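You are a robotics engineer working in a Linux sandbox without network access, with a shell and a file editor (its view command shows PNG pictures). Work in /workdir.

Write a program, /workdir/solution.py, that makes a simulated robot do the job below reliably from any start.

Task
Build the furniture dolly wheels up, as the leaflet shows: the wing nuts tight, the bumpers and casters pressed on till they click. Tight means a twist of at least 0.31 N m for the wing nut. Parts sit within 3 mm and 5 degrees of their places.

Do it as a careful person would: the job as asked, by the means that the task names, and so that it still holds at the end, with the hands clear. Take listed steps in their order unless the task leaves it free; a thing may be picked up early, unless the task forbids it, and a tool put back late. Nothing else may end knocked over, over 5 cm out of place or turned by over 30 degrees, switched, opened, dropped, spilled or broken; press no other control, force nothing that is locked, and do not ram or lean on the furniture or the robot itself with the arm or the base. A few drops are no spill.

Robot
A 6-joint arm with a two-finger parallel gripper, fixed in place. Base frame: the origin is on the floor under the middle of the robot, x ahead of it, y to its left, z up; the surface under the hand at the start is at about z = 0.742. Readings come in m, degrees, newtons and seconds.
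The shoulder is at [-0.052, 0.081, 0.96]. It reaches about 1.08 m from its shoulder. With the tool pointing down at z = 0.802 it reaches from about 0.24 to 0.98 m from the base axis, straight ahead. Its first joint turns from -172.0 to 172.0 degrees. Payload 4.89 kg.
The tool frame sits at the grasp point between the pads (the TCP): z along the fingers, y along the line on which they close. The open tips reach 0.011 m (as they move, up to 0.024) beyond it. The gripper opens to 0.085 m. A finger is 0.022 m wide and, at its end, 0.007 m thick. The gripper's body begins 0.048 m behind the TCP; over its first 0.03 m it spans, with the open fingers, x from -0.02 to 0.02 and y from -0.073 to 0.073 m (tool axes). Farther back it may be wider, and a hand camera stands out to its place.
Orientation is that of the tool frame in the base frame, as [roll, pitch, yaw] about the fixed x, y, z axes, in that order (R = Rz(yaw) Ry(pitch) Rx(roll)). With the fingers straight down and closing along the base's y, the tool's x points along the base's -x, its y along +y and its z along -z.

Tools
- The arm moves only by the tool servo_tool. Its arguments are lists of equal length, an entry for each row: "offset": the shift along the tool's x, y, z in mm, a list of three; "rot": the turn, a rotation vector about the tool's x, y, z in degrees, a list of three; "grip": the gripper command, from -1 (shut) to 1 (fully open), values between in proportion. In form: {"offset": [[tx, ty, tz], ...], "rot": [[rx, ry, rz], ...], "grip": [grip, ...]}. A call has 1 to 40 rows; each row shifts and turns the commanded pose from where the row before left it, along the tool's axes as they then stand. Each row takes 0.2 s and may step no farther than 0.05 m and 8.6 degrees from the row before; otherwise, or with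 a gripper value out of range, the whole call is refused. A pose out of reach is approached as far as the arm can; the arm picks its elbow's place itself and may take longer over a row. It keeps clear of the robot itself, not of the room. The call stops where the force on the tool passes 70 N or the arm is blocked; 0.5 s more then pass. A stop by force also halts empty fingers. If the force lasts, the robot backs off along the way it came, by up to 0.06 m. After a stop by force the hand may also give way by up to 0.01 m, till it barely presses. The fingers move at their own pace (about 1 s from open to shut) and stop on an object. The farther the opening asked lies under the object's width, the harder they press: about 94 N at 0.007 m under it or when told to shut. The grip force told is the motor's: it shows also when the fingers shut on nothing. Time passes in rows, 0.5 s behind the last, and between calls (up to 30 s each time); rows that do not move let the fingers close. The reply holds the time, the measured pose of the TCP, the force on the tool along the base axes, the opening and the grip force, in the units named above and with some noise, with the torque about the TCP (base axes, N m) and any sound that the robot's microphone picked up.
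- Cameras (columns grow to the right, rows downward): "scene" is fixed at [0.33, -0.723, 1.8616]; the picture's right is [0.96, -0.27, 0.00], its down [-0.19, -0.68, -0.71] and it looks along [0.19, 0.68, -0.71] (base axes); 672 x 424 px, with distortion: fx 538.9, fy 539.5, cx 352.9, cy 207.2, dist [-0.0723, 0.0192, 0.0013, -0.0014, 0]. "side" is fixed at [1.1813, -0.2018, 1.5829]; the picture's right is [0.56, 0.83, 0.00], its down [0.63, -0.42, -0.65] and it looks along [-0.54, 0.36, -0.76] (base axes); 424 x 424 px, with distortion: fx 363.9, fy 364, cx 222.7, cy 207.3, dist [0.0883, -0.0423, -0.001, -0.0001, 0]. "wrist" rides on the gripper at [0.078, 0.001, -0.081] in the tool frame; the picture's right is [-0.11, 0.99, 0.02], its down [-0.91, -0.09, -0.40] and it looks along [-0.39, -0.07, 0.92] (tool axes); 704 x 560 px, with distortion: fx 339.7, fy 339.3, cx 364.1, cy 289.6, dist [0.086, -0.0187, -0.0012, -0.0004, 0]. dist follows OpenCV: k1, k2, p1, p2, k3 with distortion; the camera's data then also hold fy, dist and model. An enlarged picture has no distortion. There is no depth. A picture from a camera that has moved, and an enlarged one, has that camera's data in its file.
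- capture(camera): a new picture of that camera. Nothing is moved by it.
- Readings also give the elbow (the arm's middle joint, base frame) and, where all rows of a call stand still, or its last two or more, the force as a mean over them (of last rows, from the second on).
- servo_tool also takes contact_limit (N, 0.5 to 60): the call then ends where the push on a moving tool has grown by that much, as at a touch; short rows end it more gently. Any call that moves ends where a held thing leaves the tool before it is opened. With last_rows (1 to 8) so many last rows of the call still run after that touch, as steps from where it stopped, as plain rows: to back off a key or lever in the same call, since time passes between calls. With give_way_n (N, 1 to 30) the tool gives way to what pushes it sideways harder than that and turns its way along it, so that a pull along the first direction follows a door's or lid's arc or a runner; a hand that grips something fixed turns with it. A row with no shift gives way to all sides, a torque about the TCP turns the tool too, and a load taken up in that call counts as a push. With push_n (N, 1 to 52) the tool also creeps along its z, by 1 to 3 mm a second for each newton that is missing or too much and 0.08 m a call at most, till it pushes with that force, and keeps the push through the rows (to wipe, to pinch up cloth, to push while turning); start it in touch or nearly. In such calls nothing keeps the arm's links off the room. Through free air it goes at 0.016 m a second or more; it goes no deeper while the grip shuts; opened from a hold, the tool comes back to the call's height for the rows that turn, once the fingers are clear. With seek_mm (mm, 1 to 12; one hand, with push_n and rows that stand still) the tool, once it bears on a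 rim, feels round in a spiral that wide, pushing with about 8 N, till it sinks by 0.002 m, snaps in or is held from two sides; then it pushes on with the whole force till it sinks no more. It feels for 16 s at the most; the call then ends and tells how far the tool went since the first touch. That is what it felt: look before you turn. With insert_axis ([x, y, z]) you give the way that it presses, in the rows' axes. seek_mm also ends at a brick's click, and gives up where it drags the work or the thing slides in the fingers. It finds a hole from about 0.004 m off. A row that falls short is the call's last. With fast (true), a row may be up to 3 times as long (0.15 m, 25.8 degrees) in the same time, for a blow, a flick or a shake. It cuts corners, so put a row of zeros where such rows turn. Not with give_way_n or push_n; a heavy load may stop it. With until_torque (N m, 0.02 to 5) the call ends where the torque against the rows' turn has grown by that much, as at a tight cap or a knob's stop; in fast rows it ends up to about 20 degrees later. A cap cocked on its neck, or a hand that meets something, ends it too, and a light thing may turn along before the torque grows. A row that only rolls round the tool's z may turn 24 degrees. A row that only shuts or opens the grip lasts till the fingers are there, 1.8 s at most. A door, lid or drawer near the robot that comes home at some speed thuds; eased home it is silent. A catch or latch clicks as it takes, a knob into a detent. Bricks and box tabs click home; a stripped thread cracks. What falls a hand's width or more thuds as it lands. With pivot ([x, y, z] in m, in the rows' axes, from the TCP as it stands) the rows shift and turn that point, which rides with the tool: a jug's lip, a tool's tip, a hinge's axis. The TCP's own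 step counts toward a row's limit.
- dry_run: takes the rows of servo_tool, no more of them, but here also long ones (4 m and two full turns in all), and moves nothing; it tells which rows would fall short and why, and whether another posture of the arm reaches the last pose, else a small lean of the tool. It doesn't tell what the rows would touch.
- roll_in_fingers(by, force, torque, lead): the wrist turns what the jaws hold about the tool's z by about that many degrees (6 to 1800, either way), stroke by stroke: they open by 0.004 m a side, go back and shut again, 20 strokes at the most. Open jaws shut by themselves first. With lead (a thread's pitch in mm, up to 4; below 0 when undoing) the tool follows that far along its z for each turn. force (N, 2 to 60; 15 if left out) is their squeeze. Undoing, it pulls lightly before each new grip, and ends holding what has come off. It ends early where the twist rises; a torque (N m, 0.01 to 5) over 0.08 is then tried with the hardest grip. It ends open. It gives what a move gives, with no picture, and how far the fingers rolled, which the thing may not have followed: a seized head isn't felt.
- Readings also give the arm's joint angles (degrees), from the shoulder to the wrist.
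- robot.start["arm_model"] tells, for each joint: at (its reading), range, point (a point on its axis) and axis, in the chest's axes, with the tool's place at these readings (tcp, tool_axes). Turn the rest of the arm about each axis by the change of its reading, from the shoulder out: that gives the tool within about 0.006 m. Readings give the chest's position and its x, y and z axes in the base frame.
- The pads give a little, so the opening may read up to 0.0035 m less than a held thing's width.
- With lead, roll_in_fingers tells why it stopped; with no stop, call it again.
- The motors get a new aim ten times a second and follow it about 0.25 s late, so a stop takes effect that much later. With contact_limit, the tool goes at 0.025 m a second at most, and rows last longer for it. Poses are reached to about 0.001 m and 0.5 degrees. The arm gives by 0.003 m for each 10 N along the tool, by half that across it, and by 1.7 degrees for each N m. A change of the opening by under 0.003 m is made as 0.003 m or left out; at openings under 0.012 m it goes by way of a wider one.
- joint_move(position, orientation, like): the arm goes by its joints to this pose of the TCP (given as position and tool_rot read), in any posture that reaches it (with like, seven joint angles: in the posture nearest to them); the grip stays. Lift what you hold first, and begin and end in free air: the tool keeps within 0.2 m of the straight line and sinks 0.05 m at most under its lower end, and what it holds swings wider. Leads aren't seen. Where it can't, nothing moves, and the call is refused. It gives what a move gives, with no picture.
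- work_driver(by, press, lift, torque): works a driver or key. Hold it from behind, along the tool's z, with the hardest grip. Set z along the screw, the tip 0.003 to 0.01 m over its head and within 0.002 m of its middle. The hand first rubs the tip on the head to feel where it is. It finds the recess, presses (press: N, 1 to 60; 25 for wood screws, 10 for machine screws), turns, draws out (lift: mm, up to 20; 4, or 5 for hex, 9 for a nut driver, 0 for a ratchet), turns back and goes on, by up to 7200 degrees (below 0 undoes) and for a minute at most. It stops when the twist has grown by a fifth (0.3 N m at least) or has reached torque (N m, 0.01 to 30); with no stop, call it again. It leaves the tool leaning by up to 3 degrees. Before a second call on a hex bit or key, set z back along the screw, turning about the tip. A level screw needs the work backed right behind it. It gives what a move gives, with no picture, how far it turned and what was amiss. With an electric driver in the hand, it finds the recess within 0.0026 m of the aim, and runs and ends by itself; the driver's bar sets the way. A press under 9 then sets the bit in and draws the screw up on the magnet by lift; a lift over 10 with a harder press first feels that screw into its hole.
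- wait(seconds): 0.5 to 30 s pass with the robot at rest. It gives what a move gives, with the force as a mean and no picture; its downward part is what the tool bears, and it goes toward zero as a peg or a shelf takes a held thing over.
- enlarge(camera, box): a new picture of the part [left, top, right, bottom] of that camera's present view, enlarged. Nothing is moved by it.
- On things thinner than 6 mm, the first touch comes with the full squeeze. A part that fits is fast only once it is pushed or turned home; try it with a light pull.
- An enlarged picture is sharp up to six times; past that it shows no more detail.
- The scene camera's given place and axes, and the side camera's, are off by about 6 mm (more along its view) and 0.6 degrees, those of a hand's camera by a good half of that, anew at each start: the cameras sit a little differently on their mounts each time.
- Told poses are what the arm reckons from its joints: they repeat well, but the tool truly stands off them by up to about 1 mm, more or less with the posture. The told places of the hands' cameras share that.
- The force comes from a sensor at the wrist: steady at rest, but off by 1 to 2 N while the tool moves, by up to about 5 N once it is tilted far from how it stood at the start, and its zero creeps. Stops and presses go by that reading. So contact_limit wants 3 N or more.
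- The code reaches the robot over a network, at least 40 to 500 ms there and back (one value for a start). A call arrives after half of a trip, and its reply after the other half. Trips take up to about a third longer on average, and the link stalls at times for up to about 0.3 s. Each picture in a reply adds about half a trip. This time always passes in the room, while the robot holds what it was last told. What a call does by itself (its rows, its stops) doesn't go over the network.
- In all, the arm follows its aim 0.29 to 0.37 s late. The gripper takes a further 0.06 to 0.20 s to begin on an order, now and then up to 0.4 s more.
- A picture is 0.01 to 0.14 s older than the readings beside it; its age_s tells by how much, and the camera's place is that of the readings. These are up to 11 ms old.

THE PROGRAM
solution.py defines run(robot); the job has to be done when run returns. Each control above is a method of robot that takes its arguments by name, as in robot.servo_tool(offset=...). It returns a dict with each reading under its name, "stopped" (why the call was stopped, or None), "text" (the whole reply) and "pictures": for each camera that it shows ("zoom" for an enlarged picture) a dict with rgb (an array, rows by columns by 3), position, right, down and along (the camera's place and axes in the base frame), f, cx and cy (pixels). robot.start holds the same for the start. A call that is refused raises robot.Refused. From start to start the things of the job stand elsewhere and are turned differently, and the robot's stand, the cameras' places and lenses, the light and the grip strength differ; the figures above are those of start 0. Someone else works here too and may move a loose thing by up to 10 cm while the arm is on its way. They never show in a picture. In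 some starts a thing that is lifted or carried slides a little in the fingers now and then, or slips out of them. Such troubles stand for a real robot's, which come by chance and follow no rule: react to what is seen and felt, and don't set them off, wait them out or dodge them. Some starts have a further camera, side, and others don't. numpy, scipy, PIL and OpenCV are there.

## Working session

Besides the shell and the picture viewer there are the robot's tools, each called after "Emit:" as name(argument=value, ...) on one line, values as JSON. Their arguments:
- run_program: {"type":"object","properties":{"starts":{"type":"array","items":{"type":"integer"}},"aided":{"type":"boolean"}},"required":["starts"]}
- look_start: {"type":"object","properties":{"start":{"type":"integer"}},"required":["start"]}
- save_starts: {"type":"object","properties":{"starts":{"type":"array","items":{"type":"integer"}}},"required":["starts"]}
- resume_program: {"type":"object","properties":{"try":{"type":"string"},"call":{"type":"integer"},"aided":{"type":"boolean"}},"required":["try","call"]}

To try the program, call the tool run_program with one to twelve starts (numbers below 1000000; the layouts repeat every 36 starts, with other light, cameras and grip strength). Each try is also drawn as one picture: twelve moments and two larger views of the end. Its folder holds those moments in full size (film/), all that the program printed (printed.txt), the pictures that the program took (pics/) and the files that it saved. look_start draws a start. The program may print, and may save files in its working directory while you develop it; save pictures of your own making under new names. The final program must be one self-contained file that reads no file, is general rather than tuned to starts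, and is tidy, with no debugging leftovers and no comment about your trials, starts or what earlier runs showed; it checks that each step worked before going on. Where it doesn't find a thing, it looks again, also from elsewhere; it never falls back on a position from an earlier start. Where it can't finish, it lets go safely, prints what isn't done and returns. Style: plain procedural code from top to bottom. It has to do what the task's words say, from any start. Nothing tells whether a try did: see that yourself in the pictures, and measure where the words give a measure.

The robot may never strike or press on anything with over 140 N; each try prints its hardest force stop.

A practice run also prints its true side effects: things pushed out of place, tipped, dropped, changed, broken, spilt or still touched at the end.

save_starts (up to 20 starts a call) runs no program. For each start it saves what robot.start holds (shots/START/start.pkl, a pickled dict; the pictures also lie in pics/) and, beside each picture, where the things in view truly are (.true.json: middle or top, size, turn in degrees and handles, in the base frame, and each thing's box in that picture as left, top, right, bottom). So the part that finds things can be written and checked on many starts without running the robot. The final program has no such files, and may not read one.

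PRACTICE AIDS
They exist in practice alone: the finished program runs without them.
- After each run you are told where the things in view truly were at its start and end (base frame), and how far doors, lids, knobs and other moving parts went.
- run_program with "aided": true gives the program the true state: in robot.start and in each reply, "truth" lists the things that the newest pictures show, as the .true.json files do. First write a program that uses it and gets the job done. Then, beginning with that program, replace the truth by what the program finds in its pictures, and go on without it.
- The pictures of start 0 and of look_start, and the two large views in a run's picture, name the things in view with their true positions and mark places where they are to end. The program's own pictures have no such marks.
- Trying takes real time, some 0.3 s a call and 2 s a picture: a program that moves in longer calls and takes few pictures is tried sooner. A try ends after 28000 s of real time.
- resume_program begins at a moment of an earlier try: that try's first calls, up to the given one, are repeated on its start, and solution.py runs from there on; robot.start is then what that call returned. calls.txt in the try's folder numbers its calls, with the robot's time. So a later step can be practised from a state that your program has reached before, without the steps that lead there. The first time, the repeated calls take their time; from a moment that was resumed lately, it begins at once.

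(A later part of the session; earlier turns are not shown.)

View /workdir/start0/pics/000_scene.png

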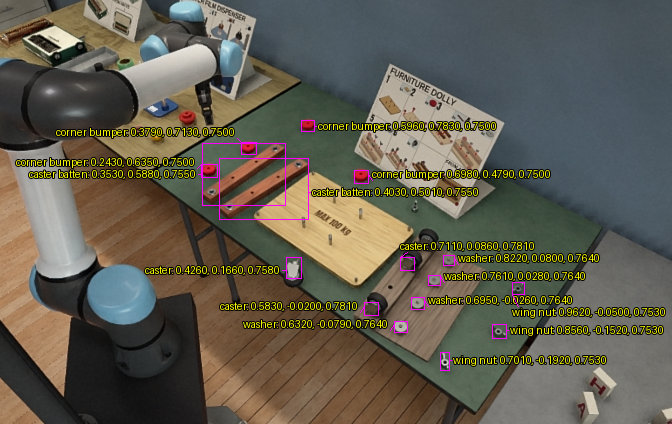

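```bash
cd /workdir && cat exp/off.py exp/x0.py exp/e9.py; for f in 3 4 5 6 7 8; do echo "--- e$f"; cat exp/e$f.py; done; ls runs; nproc; free -g
```

```text
import pickle,glob,json,sys,time
for f in sorted(glob.glob('/workdir/src/[a-z]_*.py')): exec(compile(open(f).read(),f,'exec'))
np.set_printoptions(precision=2,suppress=True,linewidth=170)
sys.path.insert(0,'/workdir')
DATA={int(p.split('start')[1].split('/')[0]):p for p in sorted(glob.glob('/workdir/runs/01[2-4]_start*/data.pkl'))}
cur={}
def load(n):
    d=pickle.load(open(DATA[n],'rb')); arm.clear(); arm.update(d['arm']); world.clear(); world.update(d['world']); build_shapes(world['scale'])
    for V in d['V']: V['big']['rgb']=cv2.imdecode(V['big']['jpg'],1)
    cur.update(d=d,V=d['V'][1],n=n); return d
def truth(n):
    th={}
    for f in glob.glob(f'/workdir/shots/{n}/pics/*.true.json'):
        for t in json.load(open(f))['things']: th[tuple(t['centre'])]=t
    return list(th.values())
class Fake:
    def enlarge(s,camera,box):
        V=cur['V']; B=V['big']; L=arm['lens']; k=704/(box[2]-box[0]); H=round((box[3]-box[1])*k)
        f=L['f']*k; cx=(L['cx']-box[0])*k; cy=(L['cy']-box[1])*k; q=f/B['f']
        src=B['rgb'] if q>0.7 else cv2.GaussianBlur(B['rgb'],(0,0),0.45/q)
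        rgb=V['wide']['rgb'] if k<1.01 else cv2.warpAffine(src,np.array([[q,0,cx-.5-q*B['centre'][0]],[0,q,cy-.5-q*B['centre'][1]]]),(704,H))
        T=V['wide']['told']
        return dict(pictures=dict(zoom=dict(rgb=rgb,f=f,cx=cx,cy=cy,position=at(T)/1000,right=T[:3,0],down=T[:3,1],along=T[:3,2])))
def goto(k):
    cur['V']=cur['d']['V'][k]; arm['T']=arm['aim']=cur['V']['T']; arm['robot']=Fake()
def draw(img,view,shape,T,col=(255,255,0)):
    p,_,_=outline(shape,T,at(eye_of(view)))
    for u,v in pixels(view,p): cv2.circle(img,(int(u*8+.5),int(v*8+.5)),4,col,-1,cv2.LINE_AA,3)
def save(imgs,out,cols):
    h=max(i.shape[0] for i in imgs); w=max(i.shape[1] for i in imgs); M=np.zeros((h*((len(imgs)+cols-1)//cols),w*cols,3),np.uint8)
    for k,i in enumerate(imgs): M[k//cols*h:k//cols*h+i.shape[0],k%cols*w:k%cols*w+i.shape[1]]=i
    cv2.imwrite(out,M[...,::-1])
import pickle
np.set_printoptions(precision=2,suppress=True,linewidth=160)
s=1.0335; Z=741.55
DECK=shift(560.61,297.05,Z)@rz(-55.96)
def setup(robot):
    if 'arm_model' not in robot.start: robot.start['arm_model']=pickle.load(open('/workdir/shots/0/start.pkl','rb'))['arm_model']
    wake(robot); arm['eye_fix']=shift(0.69,-0.57,-2.82)@turn([0.205,-0.094,-0.186]); build_shapes(s)
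STD=('clock','position','tool_rot','force','wrist_torque','finger_gap','gripper_force','joint angles','elbow','joints allow','chest','mean force')
def say(tag,r):
    ex=[l for l in r['text'].split('\n') if not l.startswith(STD) and l!=r['stopped']]
    print(tag,r['clock'],at(arm['T']),r['tool_rot'],'F',r['force'],'M',r['wrist_torque'],'gap',r['finger_gap'],r['gripper_force'],'|',r['stopped'],ex)
def dk(x,y,z): return DECK@shift(x*s,y*s,z*s)
def take(G,w,close):
    go(placed(arm['aim'],np.r_[at(arm['aim'])[:2],900]),placed(G,np.r_[at(G)[:2],900])); set_fingers(w); go(raised(G,20)); say('down',go(G,contact_limit=10)); say('grip',set_fingers(close))
def inhand(name,H,slack=(3,1,3,1,5,5)):
    v=look(apply(arm['T']@H,shapes[name]['cloud']),5)
    T,sc=fit(shapes[name],v['tool']@H,[v],slack,2,v['tool']); H2=inv(v['tool'])@T
    print('inhand',name,at(H2)-at(H),rotvec(H2@inv(H)),round(sc,2)); return H2
def seen(name,T0,slack=(3,3,0,0,0,0),held=None):
    v=look(apply(T0,shapes[name]['cloud']),5)
    if held: v['screens'].append((shapes[held[0]]['planes'],v['tool']@held[1]))
    T,sc=fit(shapes[name],T0,[v],slack,2); print('seen',name,at(T)-at(T0),rotvec(T@inv(T0)),round(sc,2)); return T
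def over(G,h): return go(placed(arm['aim'],np.r_[at(arm['aim'])[:2],890]),placed(G,np.r_[at(G)[:2],890]),raised(G,h),rest=2)
def ext(P,half,cam='scene'):
    c=pickle.load(open('/workdir/shots/0/start.pkl','rb'))['pictures'][cam]; q=np.array([c['right'],c['down'],c['along']])@(np.array(P)/1000-c['position'])
    u=c['cx']+c['f']*q[0]/q[2]; v=c['cy']+c['f']*q[1]/q[2]; h=c['f']*half/1000/q[2]; H,W=c['rgb'].shape[:2]
    arm['robot'].enlarge(camera=cam,box=[int(max(0,u-h*W/H)),int(max(0,v-h)),int(min(W,u+h*W/H)),int(min(H,v+h))])
def big():
    L=arm['lens']; W,H=704,560; out=np.zeros((H*4,W*4,3),np.uint8); f=4*L['f']; c=np.array([L['cx'],L['cy']])*4-0.5
    for j in range(4):
        for i in range(4):
            p=arm['robot'].enlarge(camera='wrist',box=[max(0,i*176-8),max(0,j*140-7),min(W,i*176+184),min(H,j*140+147)])['pictures']['zoom']
            k=f/p['f']; M=np.array([[k,0,c[0]-k*(p['cx']-.5)],[0,k,c[1]-k*(p['cy']-.5)]])
            cv2.warpAffine(np.ascontiguousarray(p['rgb']),M,(W*4,H*4),out,cv2.INTER_CUBIC,cv2.BORDER_TRANSPARENT)
    return dict(jpg=cv2.imencode('.jpg',out,[1,96])[1],f=f,centre=c)
def run(robot):
    wake(robot); print(find_deck())
    D=world['deck']; sc=world['scale']
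    G=hand(apply(D,[0,0,18*sc+tip_depth(0)]),outward(at(D))); go(raised(G,90)); set_fingers(0); go(raised(G,6)); go(raised(G,-6),step=1,contact_limit=4); r=send([raised(arm['aim'],-1.5)]*4)
    print('touch',at(arm['T'])[2]-at(G)[2],r['force']); touch=at(arm['T'])[2]; go(raised(G,90)); set_fingers(85); go(raised(G,400))
    V=[]
    for a in (-33,0,33):
        go(lookout(outward(at(D))+a),rest=2); V.append(dict(wide=look(),big=big(),T=arm['T']))
    for v in world['views']: v['blurs']={}
    pickle.dump(dict(world=world,V=V,touch=touch,arm={k:v for k,v in arm.items() if k!='robot'}),open('data.pkl','wb'))
--- e3
def raw(off,rot,p0,R0,**kw):
    r=note(S['robot'].servo_tool(offset=[off,[0,0,0]],rot=[rot,[0,0,0]],grip=[1,1],**kw))
    print(off,rot,'tool',np.round(R0.T@(S['p']-p0)*1000,1),'base',np.round(S['p']*1000,1),r['tool_rot'],r['joint angles'])
def run(robot):
    begin(robot); mount(robot)
    move([0.5,0.3,1.0],down(30),still=3)
    p0,R0=S['p'],S['R']
    for k in range(12): raw([0.2,0,0],[0,0,0],p0,R0)
    for k in range(8): raw([0,0.3,0],[0,0,0],p0,R0)
    for k in range(6): raw([0,-0.3,0.3],[0,0,0],p0,R0)
    for k in range(8): raw([0,0,0],[0,0,0.15],p0,R0)
    for k in range(8): raw([0,0,0],[0,0.15,0],p0,R0)
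    for k in range(4): raw([3.3,0,0],[0,0,0],p0,R0)
    for k in range(4): raw([-3.3,0,0],[0,0,0],p0,R0,contact_limit=10)
    for k in range(4): raw([0.3,0,5],[0,0,0],p0,R0)
--- e4
def run(robot):
    setup(robot); print({k:arm[k] for k in ('base','upper','fore','aside','neck','hand')})
    P=shift(242.21,634.94,Z)@rz(60); G=hand(at(P)+[0,0,tip_depth(45)+3],60)
    take(G,60,0); H=inv(arm['T'])@P; go(raised(G,60),rest=2); H=inhand('bumper',H,(3,1,3,1,5,0))
    Q=placed(P,at(dk(-176,-111,18))); over(Q@inv(H),50); Q=seen('pin',Q,held=('bumper',H)); H=inhand('bumper',H,(3,1,3,1,5,0))
    G=placed(G,at(Q)-G[:3,:3]@at(H)); print('seat',at(G)); say('near',go(raised(G,18)))
    say('touch',go(raised(G,-2),step=2,contact_limit=6))
    for f in (10,20,30,40,50): say('push%d'%f,send([arm['aim']]*4,push_n=f))
    say('open',set_fingers(60)); say('up',go(raised(G,30),rest=2)); seen('bumper',Q,(3,3,3,0,0,0))
    P=shift(402.88,500.31,Z)@rz(29.5); G=hand(at(P)+[0,0,tip_depth(41)+5],29.5)
    take(G,56,0); H=inv(arm['T'])@P; go(raised(G,100),rest=2); H=inhand('batten',H,(3,1,3,1,3,1))
    Q=dk(0,-62,18); over(Q@inv(H),90); H=inhand('batten',H,(3,1,3,1,3,1))
    G=Q@inv(H); print('seat',at(G)); say('near',go(raised(G,42)))
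    say('touch',go(raised(G,-2),step=3,contact_limit=8))
    say('open',set_fingers(56)); say('up',go(raised(G,80),rest=2)); seen('batten',Q,(3,3,3,1,1,1))
    P=shift(694.47,-26.12,762.15)@rz(35); G=hand(at(P)+[0,0,tip_depth(31)-4],35)
    take(G,42,27); H=inv(arm['T'])@P; go(raised(G,100),rest=2); H=inhand('washer',H,(3,1,3,5,5,0))
    Q=placed(P,at(dk(48,-62,42))); over(Q@inv(H),45); Q=seen('bolt',Q,held=('washer',H)); H=inhand('washer',H,(3,1,3,5,5,0))
    G=placed(G,at(Q)-G[:3,:3]@at(H)); print('seat',at(G)); say('near',go(raised(G,18)))
    say('touch',go(raised(G,5),step=2,contact_limit=5))
    say('open',set_fingers(42)); say('up',go(raised(G,30),rest=2)); seen('washer',Q,(3,3,3,5,5,0))
    P=shift(700.87,-191.85,Z)@rz(83.8); G=hand(at(P)+[0,0,tip_depth(19)+3],83.8)
    take(G,32,0); H=inv(arm['T'])@P; go(raised(G,100),rest=2); H=inhand('nut',H,(3,1,3,5,5,5))
    Q=placed(P,at(dk(48,-62,44))); over(Q@inv(H),45); Q=raised(seen('bolt',raised(Q,-2*s),held=('nut',H)),2*s); H=inhand('nut',H,(3,1,3,5,5,5))
    G=Q@inv(H); print('seat',at(G)); say('near',go(raised(G,16)))
    say('touch',go(raised(G,5),step=1,contact_limit=4))
    for k in range(4):
        A=arm['aim']; say('turn',send([turned(A,[0,0,-7.5*i],at(Q)) for i in range(1,7)],push_n=5,until_torque=0.3))
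    say('open',set_fingers(56)); say('up',go(raised(arm['aim'],10),rest=2)); seen('nut',raised(Q,10),(3,3,3,5,5,10))
--- e5
def ext(P,half,cam='scene'):
    c=pickle.load(open('/workdir/shots/0/start.pkl','rb'))['pictures'][cam]; q=np.array([c['right'],c['down'],c['along']])@(np.array(P)/1000-c['position'])
    u=c['cx']+c['f']*q[0]/q[2]; v=c['cy']+c['f']*q[1]/q[2]; h=c['f']*half/1000/q[2]; H,W=c['rgb'].shape[:2]
    arm['robot'].enlarge(camera=cam,box=[int(max(0,u-h*W/H)),int(max(0,v-h)),int(min(W,u+h*W/H)),int(min(H,v+h))])
def run(robot):
    setup(robot); arm['opening']=56
    c=np.array([535.4,220.5,820.6]); psi=110
    G=hand(c,264-180+0.0); go(G)
    for k in range(16):
        A=hand(c,84); r=send([A,A],[30,12]); 
        if k<2: say('shut',r)
        r=send([turned(A,[0,0,-22.5*i],at(A)) for i in range(1,9)],push_n=3,until_torque=0.2); say('turn',r)
        if r['stopped']: break
        c[2]=at(arm['T'])[2]; B=hand(c,84-180)
        r=send([arm['aim'],B]+[turned(B,[0,0,22.5*i],at(B)) for i in range(1,9)],[56]*10)
        if k<2: say('back',r)
    for k in range(6):
        A=arm['aim']; r=send([turned(A,[0,0,-1*i],at(A)) for i in (1,2,3,3,3)]); say('more',r)
        if abs(r['wrist_torque'][2])>0.8: break
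    set_fingers(56); go(raised(arm['T'],30),rest=2)
    P=shift(580.68,-17.85,766.3)@rz(-50.3); G=hand(apply(P,[4,0,18+tip_depth(28)]),-50.3)
    take(G,44,0); H=inv(arm['T'])@P; say('lift',go(raised(G,70),rest=2)); H=inhand('caster',H,(3,1,3,1,5,1))
    Q=dk(128,-62,44); over(Q@inv(H),50); Q=seen('socket',Q,held=('caster',H)); H=inhand('caster',H,(3,1,3,1,5,1))
    G=Q@inv(H); print('seat',at(G)); say('near',go(raised(G,25)))
    say('touch',go(raised(G,-2),step=2,contact_limit=6))
    for f in (10,20,30,40,50):
        r=send([arm['aim']]*4,push_n=f); say('push%d'%f,r)
        if 'heard' in r['text']: break
    say('open',set_fingers(44)); say('up',go(raised(G,60),rest=2)); seen('caster head',Q,(3,3,3,3,3,3))
    P=shift(431.22,179.27,758.96); P[:3,:3]=Rotation.from_euler('xyz',[94.3,-1.56,-37.73],degrees=True).as_matrix()
    psi=bearing(-P[:3,2]); W=apply(P,np.array(AXLE)*s)
    G=hand(W,psi,20)@shift(0,0,-tip_depth(52)+8)
    take(G,68,0); H=inv(arm['T'])@P; say('lift',go(raised(G,70),rest=2)); H=inhand('caster',H,(3,1,3,5,5,5))
    for t in (50,90):
        say('tilt',go(hand([520,420,900],bearing([520,420])-130,t),rest=3)); inhand('caster',H,(3,1,3,5,5,5)); ext(at(arm['T']),80); ext(at(arm['T']),100,'side')
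    go(raised(G,70)); go(raised(G,0.5),contact_limit=5); set_fingers(68); go(raised(G,70),rest=2); seen('caster',P,(3,3,3,3,3,3))
--- e6
def run(robot):
    setup(robot); arm['opening']=12
    print(robot.start['text'])
    say('shut',set_fingers(0))
    Q=placed(rz(bearing(arm['T'][:3,0])),at(dk(48,-62,44)))
    H=inv(arm['T'])@Q
    H=inhand('nut',H,(2,2,2,0,0,20))
    for k in range(30):
        A=arm['aim']; r=send([turned(A,[0,0,-i],at(A)) for i in (3,6,6,6,6,6)]); say('more',r)
        if k==0: print(r['text'])
        if k%2==1: H=inhand('nut',H,(2,2,2,0,0,20))
        if abs(r['wrist_torque'][2])>3 or 'heard' in r['text']: break
--- e7
def run(robot):
    setup(robot); arm['opening']=0
    A=arm['aim']
    for d in (5,10,14,17,19,20.5,22,23.5,25):
        r=send([raised(A,-d)]*5); arm['aim']=raised(A,-d); say('d%.1f'%d,r)
        if 'heard' in r['text'] or r['stopped']: break
    arm['aim']=raised(A,-d) if not r['stopped'] else arm['T']
    r=send([A]*3); say('relax',r); arm['aim']=A
    for d in (1,2,3,4): 
        r=send([raised(A,d)]*4); arm['aim']=raised(A,d); say('pull',r)
--- e8
def run(robot):
    setup(robot); arm['opening']=44
    P=shift(431.22,179.27,758.96); P[:3,:3]=Rotation.from_euler('xyz',[94.3,-1.56,-37.73],degrees=True).as_matrix()
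    psi=bearing(-P[:3,2]); W=apply(P,[0,0,-1.5])
    G=hand(W,psi,20)@shift(0,0,-tip_depth(33)+9)
    take(G,50,0); H=inv(arm['T'])@P; H=inhand('caster',H,(3,1,3,5,5,5)); say('lift',go(raised(G,100),rest=2)); H=inhand('caster',H,(3,1,3,5,5,5))
    S=dk(-128,-62,44)
    best=min((S@rz(a) for a in range(0,360,2)),key=lambda Q:abs(wrap(bearing(-(Q@inv(H))[:3,2])-105)))
    Q=best; G=Q@inv(H); print(posture(G),in_reach(G))
    go(hand(at(S)+[0,0,150],105,0))
    say('over',go(raised(G,70),rest=2)); H=inhand('caster',H,(3,1,3,5,5,5)); Q=seen('socket',Q,held=('caster',H)); G=Q@inv(H); print('seat',at(G))
    say('near',go(raised(G,25))); ext(at(arm['T']),60); ext(at(arm['T']),100,'side')
    say('touch',go(raised(G,7),step=2,contact_limit=6)); ext(at(arm['T']),60); ext(at(arm['T']),250); ext(at(arm['T']),300,'side'); inhand('caster',H,(3,1,3,5,5,5))
    say('open',set_fingers(60)); ext(at(arm['T']),60); seen('caster head',Q,(3,3,3,3,3,10))
    A=arm['aim']@shift(0,0,-50); go(A,raised(A,80)); go(hand(at(S)+[0,0,120],105,0)); seen('caster head',Q,(3,3,3,3,3,10))
    go(hand([560,300,1000],30,25),rest=2); look(); look([[880,480,870]],200)
002_start0
003_start0
004_start0
005_start0
006_start0
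007_start0
008_start0
009_start0
010_start0
011_start0
012_start0
012_start1
012_start14
012_start7
013_start0
013_start10
013_start2
013_start3
013_start4
013_start5
013_start6
013_start8
013_start9
2
               total        used        free      shared  buff/cache   available
Mem:               3           0           3           0           0           3
Swap:              0           0           0
```

```bash
cd /workdir && for r in 006 007 008 009; do echo "=== $r"; cut -c1-260 runs/${r}_start0/printed.txt | tail -45; done
```

```text
=== 006
move [0.5 0.3 1. ] err mm [ 0.  -0.5  0. ] deg [ 0.14 -0.04 -0.2 ] F [0.3, -0.2, 0.1] gap 0.0851 None rows 11 dt 3.0 real 1.3 []
move [0.5 0.3 1. ] err mm [ 0.2 -0.2  0.2] deg [ 0.36 -0.02 -0.1 ] F [-0.3, -0.5, -0.1] gap 0.0851 None rows 10 dt 3.8 real 1.4 []
move [0.55 0.1  0.92] err mm [ 0.2  0.5 -0.1] deg [ 0.32 -0.16 -0.1 ] F [-0.4, -0.3, 0.0] gap 0.0851 None rows 14 dt 3.7 real 1.7 []
grip 0.085 0.0851 0.0 [-0.4, 0.0, -0.1] [0.5503, 0.1005, 0.9199]
grip 0.04 0.0403 0.1 [-0.3, 0.0, 0.0] [0.5503, 0.1005, 0.9199]
move [0.55 0.1  0.92] err mm [ 0.2  0.6 -0.5] deg [-0.05  0.09  0.1 ] F [0.4, 0.3, 0.2] gap 0.0403 None rows 14 dt 4.6 real 1.8 []
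grip 0.085 0.0851 0.0 [0.6, 0.1, 0.2] [0.5502, 0.1006, 0.9196]
grip 0.04 0.04 0.0 [0.6, 0.5, 0.1] [0.5502, 0.1006, 0.9196]
move [0.5  0.3  1.15] err mm [-0.1  0.2  0. ] deg [ 0.05 -0.09  0.1 ] F [-0.5, -0.5, 0.3] gap 0.04 None rows 15 dt 5.6 real 1.7 []
grip 0.085 0.0848 0.0 [-0.2, -0.3, 0.3] [0.4999, 0.3001, 1.1499]
move [0.6  0.15 1.15] err mm [ 0.5 -0.3 -0.4] deg [-0.12  0.29  0.03] F [-0.8, 0.0, 0.1] gap 0.0848 None rows 8 dt 2.9 real 1.1 []
move [0.4  0.45 1.15] err mm [-0.4  0.4 -0.1] deg [ 0.02 -0.1  -0.1 ] F [0.4, -0.4, 0.2] gap 0.0848 None rows 12 dt 3.7 real 1.8 []
grip 0.085 0.0848 0.0 [0.2, -0.4, 0.3] [0.3996, 0.4503, 1.1499]
grip 0.06 0.0602 0.0 [0.4, -0.3, 0.6] [0.3996, 0.4503, 1.1499]
grip 0.045 0.0448 0.0 [0.4, -0.4, 0.4] [0.3997, 0.4503, 1.1499]
grip 0.03 0.0301 0.1 [0.4, -0.7, 0.3] [0.3996, 0.4503, 1.1499]
grip 0.018 0.0179 0.1 [0.6, -0.2, 0.5] [0.3996, 0.4503, 1.1499]
grip 0.0 0.0 73.0 [0.2, -0.2, 0.5] [0.3996, 0.4503, 1.1499]
=== 007
touch 21.6 [362.8 384.3 786.3] [-179.8, 0.1, -119.9] F [0.1, -0.2, 0.6] M [0.03, 0.02, 0.02] gap 0.0451 89.5 | stopped in row 11: the force on the tool changed by as much as was asked; the commanded pose now lies on the row's line, as far along as the tool got
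push10 23.4 [363.1 384.3 786.2] [-179.8, 0.2, -119.9] F [-1.5, -1.8, 8.5] M [0.05, 0.03, 0.02] gap 0.0451 88.6 | None []
push20 25.2 [363.1 384.3 786.1] [-179.7, 0.2, -119.9] F [-3.2, -3.0, 19.1] M [-0.01, 0.1, 0.02] gap 0.0451 89.7 | None []
push30 26.9 [363.2 384.  785.1] [-179.8, 0.2, -119.9] F [-5.8, -5.4, 27.9] M [-0.03, 0.12, 0.01] gap 0.0451 88.8 | None ['heard: snap']
push40 28.5 [363.2 384.  785.1] [-179.8, 0.2, -119.9] F [-7.5, -5.9, 40.7] M [-0.09, 0.19, 0.01] gap 0.0451 89.5 | None []
push50 30.2 [363.2 384.  785.1] [-179.8, 0.3, -119.9] F [-9.5, -7.6, 51.2] M [-0.1, 0.23, 0.0] gap 0.0451 89.8 | None []
open 32.5 [363.4 384.5 785. ] [-179.8, 0.2, -120.0] F [-0.2, -0.6, 0.9] M [0.08, -0.03, 0.01] gap 0.0595 0.0 | None []
up 33.9 [363.1 383.4 797.1] [179.9, -0.3, -120.0] F [-0.5, 0.3, -0.7] M [-0.05, -0.07, -0.01] gap 0.0602 0.0 | None []
seen bumper [ 0.31  0.89 -0.7 ] [-0.  0.  0.] 0.99
down 42.3 [403.  500.  768.6] [-180.0, 0.2, -150.4] F [0.1, -0.6, 1.1] M [0.08, 0.01, 0.01] gap 0.056 0.2 | None []
grip 44.2 [402.9 500.  768.9] [-180.0, 0.2, -150.4] F [-2.6, -2.4, 1.1] M [0.74, -0.91, -0.01] gap 0.0416 90.2 | None []
inhand batten [-0.39 -0.26  0.71] [ 0.02 -0.09  0.03] 1.0
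inhand batten [ 0.06  0.07 -0.19] [0.04 0.19 0.08] 0.99
seat [507.12 261.54 788.02]
near 52.5 [507.4 261.9 830.3] [-179.9, 0.2, 124.1] F [-0.5, -0.5, -0.7] M [0.08, -0.05, -0.01] gap 0.0416 88.9 | None []
touch 56.7 [507.1 261.7 787.5] [-179.9, 0.3, 124.1] F [0.1, 0.0, -0.1] M [-0.15, -0.02, -0.05] gap 0.0416 89.1 | None []
open 58.2 [507.1 261.7 786.5] [-179.9, 0.2, 124.1] F [0.1, -0.1, 0.0] M [0.0, 0.01, 0.01] gap 0.0563 0.0 | None []
up 59.8 [507.2 261.3 868.2] [-179.9, 0.2, 124.1] F [0.0, -1.0, 0.6] M [0.15, 0.01, -0.01] gap 0.0563 0.0 | None []
seen batten [-0.25 -0.05  0.15] [0.34 0.23 0.02] 0.88
down 69.1 [694.5 -25.8 781.5] [179.9, -0.1, -145.1] F [0.6, 0.3, 0.4] M [-0.03, 0.1, 0.0] gap 0.0422 0.2 | None []
grip 71.4 [694.3 -26.7 781.8] [179.9, -0.1, -145.1] F [0.8, 0.2, 0.7] M [0.01, 0.05, 0.0] gap 0.0304 25.9 | None []
inhand washer [ 0.74 -0.3   0.07] [0.08 0.25 0.  ] 1.0
seen bolt [-0.24  0.29  0.  ] [ 0. -0.  0.] 0.94
inhand washer [ 0.11  0.   -0.13] [ 0.02  0.12 -0.  ] 1.0
seat [535.35 220.52 804.55]
near 79.1 [535.5 220.  822. ] [179.9, 0.3, -145.1] F [-0.2, 0.0, 0.3] M [0.0, 0.0, 0.01] gap 0.0304 25.6 | None []
touch 81.6 [535.6 220.2 810. ] [-179.8, -0.1, -145.1] F [0.5, 1.2, 0.5] M [0.04, 0.03, 0.01] gap 0.0304 26.3 | None []
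open 83.1 [535.6 220.1 809.9] [-179.8, -0.1, -145.1] F [0.1, 0.1, 1.0] M [0.0, 0.02, 0.01] gap 0.0422 0.0 | None []
up 84.5 [535.5 220.  834.3] [-179.8, -0.1, -145.1] F [0.4, -0.6, 0.2] M [0.08, 0.08, -0.01] gap 0.0422 0.1 | None []
seen washer [ 0.15 -0.36 -0.26] [-0.12  0.03  0.  ] 0.9
down 93.5 [ 701.6 -191.7  768.6] [-179.9, 0.1, -96.4] F [0.1, 0.1, 0.9] M [-0.01, 0.02, 0.02] gap 0.0323 0.1 | None []
grip 95.4 [ 701.6 -191.7  768.6] [-179.9, 0.1, -96.4] F [0.1, -0.1, 0.9] M [0.02, 0.01, 0.01] gap 0.0182 93.7 | None []
inhand nut [ 0.2  -0.89 -0.26] [1.02 0.36 0.69] 0.96
seen bolt [-0.01  0.04  0.  ] [ 0. -0.  0.] 1.0
inhand nut [ 0.17  0.12 -0.13] [-0.62  0.25 -0.34] 0.98
seat [535.42 220.41 813.69]
near 103.7 [535.  220.  829.6] [179.9, 0.7, -95.9] F [-0.7, -0.5, 0.4] M [0.07, -0.09, 0.01] gap 0.0182 93.4 | None []
touch 106.5 [535.4 220.3 821.2] [179.9, 0.6, -95.9] F [-1.4, 0.0, -0.6] M [0.02, -0.11, -0.01] gap 0.0182 93.8 | stopped in row 10: the force on the tool changed by as much as was asked; the commanded pose now lies on the row's line, as far along as the tool g
turn 108.7 [535.1 220.5 821. ] [179.9, 0.6, -140.9] F [-2.6, -0.7, 5.0] M [0.03, 0.02, 0.03] gap 0.0182 93.8 | None []
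turn 110.9 [535.1 220.7 820.9] [179.9, 0.5, 174.0] F [-5.1, 0.3, 5.4] M [0.04, 0.04, 0.04] gap 0.0182 93.6 | None []
turn 112.9 [535.1 221.  820.6] [180.0, 0.3, 128.9] F [-7.1, 1.5, 6.4] M [0.03, 0.06, 0.03] gap 0.0182 93.4 | None []
turn 115.0 [535.4 221.  820.5] [180.0, 0.2, 84.1] F [-7.4, 1.0, 6.3] M [0.09, -0.07, 0.04] gap 0.0182 94.1 | None []
open 117.1 [535.3 221.  820.5] [180.0, 0.2, 84.1] F [0.0, -0.8, 0.5] M [0.1, 0.01, 0.01] gap 0.0557 0.0 | None []
up 118.6 [537.4 220.4 828.9] [180.0, 0.2, 84.1] F [0.0, 0.7, 0.5] M [-0.1, 0.02, -0.01] gap 0.0557 0.0 | None []
seen nut [ 0.3   0.08 -1.31] [ 0.37 -0.76 -0.69] 0.47
=== 008
turn 130.3 [535.5 221.9 819.7] [-179.9, -0.1, 84.3] F [1.3, 2.7, 2.6] M [0.18, 0.01, 0.03] gap 0.0182 54.3 | None []
back 133.7 [534.9 218.9 819. ] [-179.9, -0.2, -96.1] F [-0.8, -0.4, 0.6] M [0.05, -0.1, 0.0] gap 0.056 0.1 | None []
shut 136.4 [535.2 220.2 820.3] [-179.9, -0.2, -96.3] F [-0.1, -0.9, 0.2] M [0.12, 0.0, 0.0] gap 0.0182 54.9 | None []
turn 139.2 [535.2 221.2 819.4] [-179.9, -0.2, 83.9] F [0.9, 2.7, 2.9] M [-0.05, 0.02, 0.03] gap 0.0182 54.2 | None []
back 142.7 [535.7 219.3 818.8] [-179.7, -0.3, -95.9] F [-0.2, 0.2, 1.1] M [-0.03, -0.01, 0.0] gap 0.056 0.2 | None []
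turn 148.1 [535.5 221.6 818.3] [-179.9, -0.2, 84.1] F [-2.0, 2.1, 2.8] M [0.26, -0.08, 0.03] gap 0.0182 61.3 | None []
turn 157.3 [535.5 221.8 817.2] [-179.9, -0.3, 83.9] F [-1.4, 5.4, 2.6] M [0.07, 0.05, 0.04] gap 0.0182 61.6 | None []
turn 166.8 [535.5 220.7 816. ] [-179.9, -0.2, 83.8] F [0.3, 2.9, 2.8] M [-0.05, 0.0, 0.04] gap 0.0189 57.7 | None []
turn 175.6 [535.5 221.1 814.7] [-179.8, -0.2, 83.9] F [-1.7, 2.8, 2.7] M [0.06, 0.04, 0.04] gap 0.0189 72.9 | None []
turn 184.9 [535.2 221.4 813.6] [179.9, 0.0, 83.9] F [-2.3, 2.8, 0.0] M [0.3, -0.15, 0.03] gap 0.0192 69.5 | None []
turn 194.3 [535.4 221.6 812.4] [180.0, -0.1, 84.0] F [-3.1, 3.2, 3.3] M [0.17, -0.13, 0.04] gap 0.0192 70.4 | None []
turn 205.5 [535.1 220.7 811.7] [-180.0, -0.1, 83.8] F [0.1, 3.0, 2.5] M [-0.04, 0.08, 0.05] gap 0.0192 69.0 | None []
turn 214.3 [534.6 220.5 811.6] [-180.0, -0.2, 174.0] F [0.3, -0.3, 0.2] M [-0.01, 0.02, -0.06] gap 0.0192 69.6 | stopped in row 5: the torque grew by the amount asked; the commanded pose is now the measured one []
more 217.0 [534.6 220.6 811.6] [180.0, -0.2, 171.0] F [-0.7, -0.9, 2.8] M [-0.03, -0.03, 0.08] gap 0.0192 70.2 | None []
more 218.9 [534.6 220.6 811.6] [180.0, -0.2, 168.1] F [0.0, 0.5, 3.8] M [-0.17, 0.06, 0.13] gap 0.0192 69.5 | None []
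more 220.8 [534.6 220.6 811.6] [180.0, -0.1, 165.4] F [0.1, 0.4, 3.5] M [0.15, 0.09, 0.1] gap 0.0192 69.7 | None []
more 222.7 [534.6 220.6 811.6] [-180.0, -0.1, 162.4] F [-1.7, 0.2, 4.0] M [0.22, -0.2, 0.2] gap 0.0192 69.9 | None []
more 224.6 [534.6 220.8 811.5] [-179.9, -0.1, 159.5] F [-1.5, -1.1, 4.7] M [0.25, -0.02, 0.11] gap 0.0192 69.5 | None []
more 226.4 [534.6 220.8 811.5] [-179.9, -0.1, 156.5] F [-0.9, -0.9, 3.8] M [0.32, -0.08, 0.19] gap 0.0192 69.6 | None []
down 237.1 [583.2 -20.5 807.6] [-179.8, 0.1, 129.5] F [0.0, -0.6, 0.0] M [0.09, 0.01, 0.03] gap 0.0448 0.0 | None []
grip 239.0 [583.1 -20.7 807.7] [179.9, -0.2, 129.5] F [-0.2, -0.2, 0.4] M [-0.01, 0.01, 0.03] gap 0.0288 94.0 | None []
lift 240.7 [583.1 -21.1 877.9] [179.9, -0.2, 129.5] F [-0.4, 0.0, -1.3] M [0.0, -0.05, 0.01] gap 0.0288 94.0 | None []
inhand caster [0.03 0.14 0.12] [-0.1  -0.02  0.04] 0.9
seen socket [-0.54 -0.22  0.  ] [-0. -0. -0.] 0.97
inhand caster [ 0.06  0.02 -0.07] [ 0.01 -0.    0.08] 0.87
seat [583.15 148.14 828.47]
near 245.8 [582.5 147.8 853.4] [179.8, -0.1, 124.0] F [-0.2, -0.4, -1.4] M [0.06, -0.01, 0.03] gap 0.0288 93.8 | None []
touch 249.5 [582.9 148.2 829.7] [179.9, -0.1, 124.0] F [-0.5, -0.5, 0.4] M [0.06, -0.04, 0.02] gap 0.0288 93.1 | stopped in row 15: the force on the tool changed by as much as was asked; the commanded pose now lies on the row's line, as far along as the tool g
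push10 251.1 [583.3 148.2 829.6] [179.9, -0.1, 124.0] F [-1.8, -0.4, 10.0] M [0.02, 0.1, 0.02] gap 0.0288 93.3 | None []
push20 252.8 [583.5 148.  829.5] [179.9, -0.1, 124.0] F [-2.4, -1.1, 19.6] M [-0.01, 0.17, 0.03] gap 0.0288 94.2 | None []
push30 254.5 [583.5 147.9 829.4] [179.9, -0.1, 124.1] F [-4.1, -1.6, 29.2] M [0.05, 0.31, 0.04] gap 0.0288 93.8 | None []
push40 256.2 [583.7 147.8 829.3] [179.9, -0.1, 124.1] F [-5.9, -1.3, 39.0] M [-0.01, 0.45, 0.06] gap 0.0288 93.5 | None []
push50 258.1 [583.8 147.6 829.2] [179.8, -0.2, 124.1] F [-8.6, -2.1, 48.3] M [0.1, 0.49, 0.06] gap 0.0288 93.9 | None []
open 260.9 [583.8 147.6 829.6] [-180.0, -0.2, 124.1] F [-0.1, -0.3, -0.2] M [0.04, 0.0, 0.01] gap 0.0435 0.4 | None []
up 262.6 [581.7 148.8 867.4] [180.0, -0.2, 124.0] F [-0.7, 0.2, 0.0] M [-0.03, -0.08, 0.01] gap 0.0435 0.1 | None []
seen caster head [ 0.44 -0.4   1.02] [-0.18  0.31  0.  ] 0.9
down 272.4 [413.2 136.  767.8] [179.9, 20.0, -127.6] F [-0.9, -0.6, 0.2] M [0.07, -0.1, 0.02] gap 0.0688 0.1 | None []
grip 274.5 [413.2 135.9 768.2] [179.9, 20.0, -127.6] F [-0.6, -0.8, 0.6] M [0.13, -0.09, 0.03] gap 0.0518 88.0 | None []
lift 276.2 [412.5 135.5 838. ] [-179.8, 20.1, -127.6] F [-0.7, -0.3, -0.9] M [0.01, -0.07, 0.0] gap 0.0518 87.3 | None []
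inhand caster [-0.31  0.93  0.55] [-0.59  0.14 -0.81] 0.95
tilt 283.4 [520.7 420.  899.7] [179.6, 50.0, 88.6] F [2.2, 1.1, -1.4] M [-0.15, 0.26, -0.22] gap 0.0518 87.4 | None []
inhand caster [-0.29  0.06  0.55] [-0.    0.54 -0.  ] 0.77
tilt 286.9 [520.4 419.3 899.7] [-166.0, 85.9, 102.0] F [2.3, 1.0, -1.3] M [-0.08, 0.11, -0.29] gap 0.0518 87.3 | None ['out of reach, approached as far as the arm can: row 6 (row 6: joint 6 at its end (1 is at the shoulder); short by 0.0 m and 4.0 degrees)']
inhand caster [-0.05  0.84  0.49] [-0.23  0.47 -1.1 ] 0.79
seen caster [ 0.52  0.34 -1.  ] [-0.37  0.95 -0.5 ] 0.7
=== 009
chest axes: [[1.0, 0.0, 0.0001], [0.0, 1.0, 0.0], [-0.0001, 0.0, 1.0]]
more 221.4 [534.7 220.5 811.6] [180.0, -0.2, 162.4] F [-1.5, -0.8, 3.6] M [0.17, -0.04, 0.15] gap 0.0192 70.3 | None []
inhand nut [ 0.03 -0.01 -0.02] [-0.   -0.   -0.04] 0.98
more 223.9 [534.7 220.5 811.7] [-180.0, -0.2, 156.5] F [-1.3, -1.2, 4.2] M [0.31, -0.06, 0.15] gap 0.0192 70.3 | None []
more 226.0 [534.7 220.6 811.7] [-180.0, -0.2, 150.7] F [-1.3, 0.0, 4.0] M [0.14, -0.13, 0.27] gap 0.0192 69.6 | None []
inhand nut [-0.07 -0.    0.1 ] [ 0.   -0.   -0.27] 0.96
more 228.5 [534.5 220.5 811.7] [-180.0, -0.2, 144.4] F [-1.5, 0.5, 3.3] M [-0.11, -0.11, 0.31] gap 0.0192 69.9 | None []
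more 230.5 [534.  220.5 811.5] [-180.0, -0.2, 138.5] F [-1.6, 0.3, 3.3] M [-0.07, -0.04, 0.29] gap 0.0189 70.0 | None []
inhand nut [ 0.37 -0.    0.1 ] [ 0.   -0.   -2.81] 0.95
more 233.2 [534.3 220.2 811.7] [-179.7, -0.4, 132.3] F [-2.1, -0.4, 4.3] M [0.08, 0.11, 0.21] gap 0.0189 66.4 | None []
more 235.3 [534.3 220.2 812. ] [-179.8, 0.0, 126.2] F [-2.4, -3.6, 8.4] M [-0.04, 0.13, 0.02] gap 0.0179 62.3 | None []
inhand nut [ 0.72 -0.04  0.21] [-0.   -0.   -1.89] 0.69
more 237.8 [534.5 220.2 812.2] [-179.9, -0.2, 120.6] F [-1.9, -3.8, 5.9] M [-0.01, -0.06, 0.22] gap 0.0176 58.7 | None []
more 239.9 [534.4 220.3 812.3] [-179.8, -0.3, 115.0] F [-3.8, -4.1, 9.0] M [-0.02, 0.2, 0.54] gap 0.0179 59.7 | None []
inhand nut [0.02 0.03 0.04] [ 0.  -0.  -1.1] 0.63
more 242.4 [534.4 220.5 812.4] [-179.6, -0.3, 109.2] F [-0.6, -0.1, 3.8] M [0.19, 0.49, 0.5] gap 0.0179 62.3 | None []
more 244.5 [534.4 220.3 812.5] [-179.8, -0.4, 103.2] F [-6.0, -0.7, 8.3] M [0.0, -0.12, 0.68] gap 0.0179 61.1 | None []
inhand nut [ 0.01 -0.02  0.12] [ 0.   -0.    2.25] 0.62
more 247.0 [534.4 220.6 812.6] [-179.6, -0.2, 97.5] F [-1.0, 0.0, 4.2] M [0.12, 0.09, 0.67] gap 0.0182 63.9 | None []
more 249.1 [534.5 220.6 812.7] [-179.6, -0.2, 91.5] F [-4.8, -0.1, 9.2] M [0.27, 0.58, 1.1] gap 0.0182 65.4 | None []
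inhand nut [-0.38 -0.02  0.35] [ 0.    0.   -0.08] 0.64
more 251.6 [534.  220.7 812.8] [-179.7, -0.2, 86.0] F [-3.8, 0.2, 7.1] M [-0.43, -0.48, 1.17] gap 0.0182 66.3 | None []
more 253.7 [534.5 220.7 812.8] [-179.7, -0.2, 80.1] F [-1.7, -0.4, 5.7] M [-0.34, -0.35, 1.0] gap 0.0189 67.0 | None []
inhand nut [-0.02  0.    0.15] [ 0.   -0.    1.95] 0.63
more 256.3 [534.7 220.8 812.8] [-179.8, -0.3, 74.4] F [-0.9, -1.3, 7.0] M [0.65, 0.32, 1.42] gap 0.0189 67.0 | None []
more 258.5 [534.5 220.5 812.9] [-179.7, -0.4, 68.4] F [-1.1, 0.5, 7.5] M [-0.66, -0.33, 1.16] gap 0.0189 67.2 | None []
inhand nut [0.02 0.02 0.06] [ 0.   -0.   -1.41] 0.64
more 261.0 [535.2 220.9 812.9] [-179.8, -0.4, 62.0] F [1.3, -0.9, 8.1] M [0.81, 0.27, 1.24] gap 0.0189 66.2 | None []
more 263.1 [535.4 221.5 812.8] [-179.7, -0.5, 56.1] F [0.4, 2.9, 8.4] M [-0.18, -0.03, 1.45] gap 0.0182 66.8 | None []
inhand nut [ 0.01 -0.   -0.04] [ 0.   -0.    2.19] 0.64
more 265.6 [535.  221.3 812.7] [-179.7, -0.6, 50.8] F [-1.3, 2.9, 9.6] M [-1.05, -0.01, 1.52] gap 0.0192 69.2 | None []
more 267.7 [534.9 221.  812.9] [-179.9, -0.4, 44.0] F [-0.1, -2.1, 5.9] M [0.87, 0.12, 1.22] gap 0.0189 67.4 | None []
inhand nut [-0.13  0.05  0.07] [ 0.   -0.   -0.38] 0.67
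more 270.3 [534.9 221.5 813. ] [-179.8, -0.4, 37.9] F [0.7, 3.6, 4.8] M [-0.12, -0.07, 1.38] gap 0.0189 66.8 | None []
more 272.4 [534.6 221.2 813. ] [-179.8, -0.4, 32.1] F [-1.0, -0.1, 6.2] M [0.82, -0.27, 1.32] gap 0.0189 67.0 | None []
inhand nut [-0.05 -0.02  0.09] [ 0.   -0.   -3.63] 0.66
more 275.0 [534.8 220.8 813. ] [-179.8, -0.4, 26.3] F [-0.6, 0.3, 7.8] M [-0.81, 0.35, 1.24] gap 0.0189 67.4 | None []
more 277.1 [535.2 221.3 813. ] [-179.7, -0.5, 19.8] F [-0.7, 0.0, 8.4] M [0.72, -0.28, 1.04] gap 0.0182 65.6 | None []
inhand nut [ 0.07 -0.01 -0.09] [-0.   -0.   -2.26] 0.67
more 279.6 [534.6 221.  813. ] [-179.6, -0.6, 17.0] F [-1.1, 1.8, 9.1] M [-0.6, 0.55, 1.23] gap 0.0189 67.7 | None []
more 281.8 [536.1 218.1 812.9] [-179.5, -0.8, 15.7] F [3.7, 6.4, 6.9] M [-0.62, 0.22, 1.01] gap 0.0182 65.2 | None []
inhand nut [ 0.22 -0.05 -0.15] [-0.   -0.   -1.25] 0.66
more 284.4 [535.9 216.3 813. ] [-179.1, -0.6, 15.1] F [-3.3, 5.1, 8.6] M [0.74, -0.45, 0.9] gap 0.0182 64.7 | None []
more 286.5 [536.7 213.  813. ] [-178.6, -0.9, 14.3] F [0.2, 7.8, 9.1] M [-0.63, 0.27, 0.69] gap 0.0182 64.7 | None []
inhand nut [ 0.07 -0.12  0.07] [-0.  -0.  -1.5] 0.68
```

```bash
cd /workdir && ls runs/011_start0/pics | grep png | tail -5; cut -c1-220 runs/010_start0/printed.txt | tail -16; cut -c1-220 runs/011_start0/printed.txt | tail -22
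```

```text
188_zoom.png
189_zoom.png
192_zoom.png
194_zoom.png
195_zoom.png
d5.0 251.9 [583.3 148.1 829.5] [179.9, -0.1, 124.0] F [-1.7, -0.2, 12.0] M [0.01, 0.1, 0.02] gap 0.0288 93.2 | None []
d10.0 253.8 [583.3 148.2 829.6] [179.9, -0.1, 124.1] F [-2.4, -1.0, 21.6] M [0.0, 0.23, 0.04] gap 0.0288 93.8 | None []
d14.0 255.7 [583.4 148.1 829.5] [179.9, -0.1, 124.1] F [-4.5, -1.2, 31.6] M [-0.01, 0.33, 0.04] gap 0.0288 93.7 | None []
d17.0 257.6 [583.6 148.  829.4] [179.9, -0.1, 124.1] F [-6.1, -1.7, 38.8] M [0.03, 0.41, 0.05] gap 0.0288 93.7 | None []
d19.0 259.4 [583.7 147.9 829.4] [179.9, -0.2, 124.1] F [-7.3, -1.5, 43.9] M [0.02, 0.47, 0.06] gap 0.0288 94.1 | None []
d20.5 261.4 [583.7 147.8 829.3] [179.8, -0.2, 124.1] F [-8.5, -1.7, 48.6] M [0.08, 0.49, 0.06] gap 0.0288 93.4 | None []
d22.0 263.2 [583.4 148.2 828.1] [180.0, -0.1, 124.1] F [-9.1, -0.3, 49.1] M [-0.08, 0.61, 0.06] gap 0.0288 93.4 | None ['heard: snap']
relax 264.7 [583.2 148.2 828.2] [180.0, 0.0, 124.1] F [3.6, -0.4, -2.0] M [-0.09, 0.09, 0.07] gap 0.0288 94.4 | None []
pull 266.4 [582.6 147.9 828.3] [-180.0, 0.0, 124.0] F [3.3, -0.6, -4.2] M [-0.09, 0.13, 0.02] gap 0.0288 93.8 | None []
pull 268.1 [582.5 147.9 828.3] [-180.0, -0.1, 124.0] F [0.5, -0.3, -8.6] M [-0.04, 0.12, 0.01] gap 0.0288 94.1 | None []
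pull 269.7 [582.4 148.1 829.7] [-180.0, 0.1, 124.0] F [-0.3, 1.1, -9.6] M [-0.21, 0.01, 0.0] gap 0.0288 94.0 | None []
pull 271.4 [582.7 148.4 830.2] [180.0, 0.2, 124.0] F [-0.2, 1.2, -9.7] M [-0.25, -0.02, 0.01] gap 0.0288 94.0 | None []
down 272.6 [428.9 177.1 772.1] [180.0, 20.1, -127.7] F [-0.9, -0.3, 1.1] M [0.0, -0.08, 0.0] gap 0.0499 0.4 | None []
grip 274.5 [429.  177.  772.4] [180.0, 20.1, -127.7] F [-0.6, -0.3, 1.7] M [0.0, -0.06, 0.01] gap 0.0326 93.4 | None []
inhand caster [-0.28  0.44  0.4 ] [-0.2   0.12 -0.41] 0.93
lift 276.9 [429.3 176.9 872.5] [180.0, 20.1, -127.7] F [-0.5, -0.6, -0.9] M [0.09, -0.06, 0.01] gap 0.0326 93.3 | None []
inhand caster [0.03 0.09 0.01] [-0.04  0.02 -0.08] 0.92
(array([ 51.68, -64.57, -50.24, -19.43]), array([627.93, -13.89])) True
over 283.8 [430.7 384.8 858.7] [-177.6, -74.2, -77.8] F [2.5, 2.1, -1.4] M [-0.14, 0.16, -0.35] gap 0.0326 94.1 | None []
inhand caster [-0.01 -0.06  0.05] [-0.01 -0.04  0.12] 0.98
seen socket [-1.2  -0.78  0.  ] [-0. -0.  0.] 1.0
seat [428.8  383.6  789.57]
near 286.1 [428.4 383.8 814.3] [-177.5, -74.2, -77.9] F [2.5, 2.2, -1.9] M [-0.22, 0.14, -0.36] gap 0.0326 93.9 | None []
touch 289.4 [429.2 383.8 802.6] [-177.8, -74.2, -77.6] F [2.9, 2.5, 0.3] M [-0.15, 0.19, -0.32] gap 0.0326 93.6 | stopped in row 8: the force on the tool changed by as much as was asked; the commanded pose now lies on th
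inhand caster [-0.02  0.02 -0.05] [ 0.05 -0.14 -0.04] 0.98
open 292.9 [428.6 382.8 802.4] [-177.8, -74.2, -77.6] F [2.8, 2.8, -1.1] M [-0.25, 0.15, -0.36] gap 0.0605 0.4 | None []
seen caster head [-0.46 -0.04  1.5 ] [ 0.69 -0.38  4.8 ] 0.99
seen caster head [-0.93  1.31  0.39] [1.45 0.47 0.96] 0.33
```

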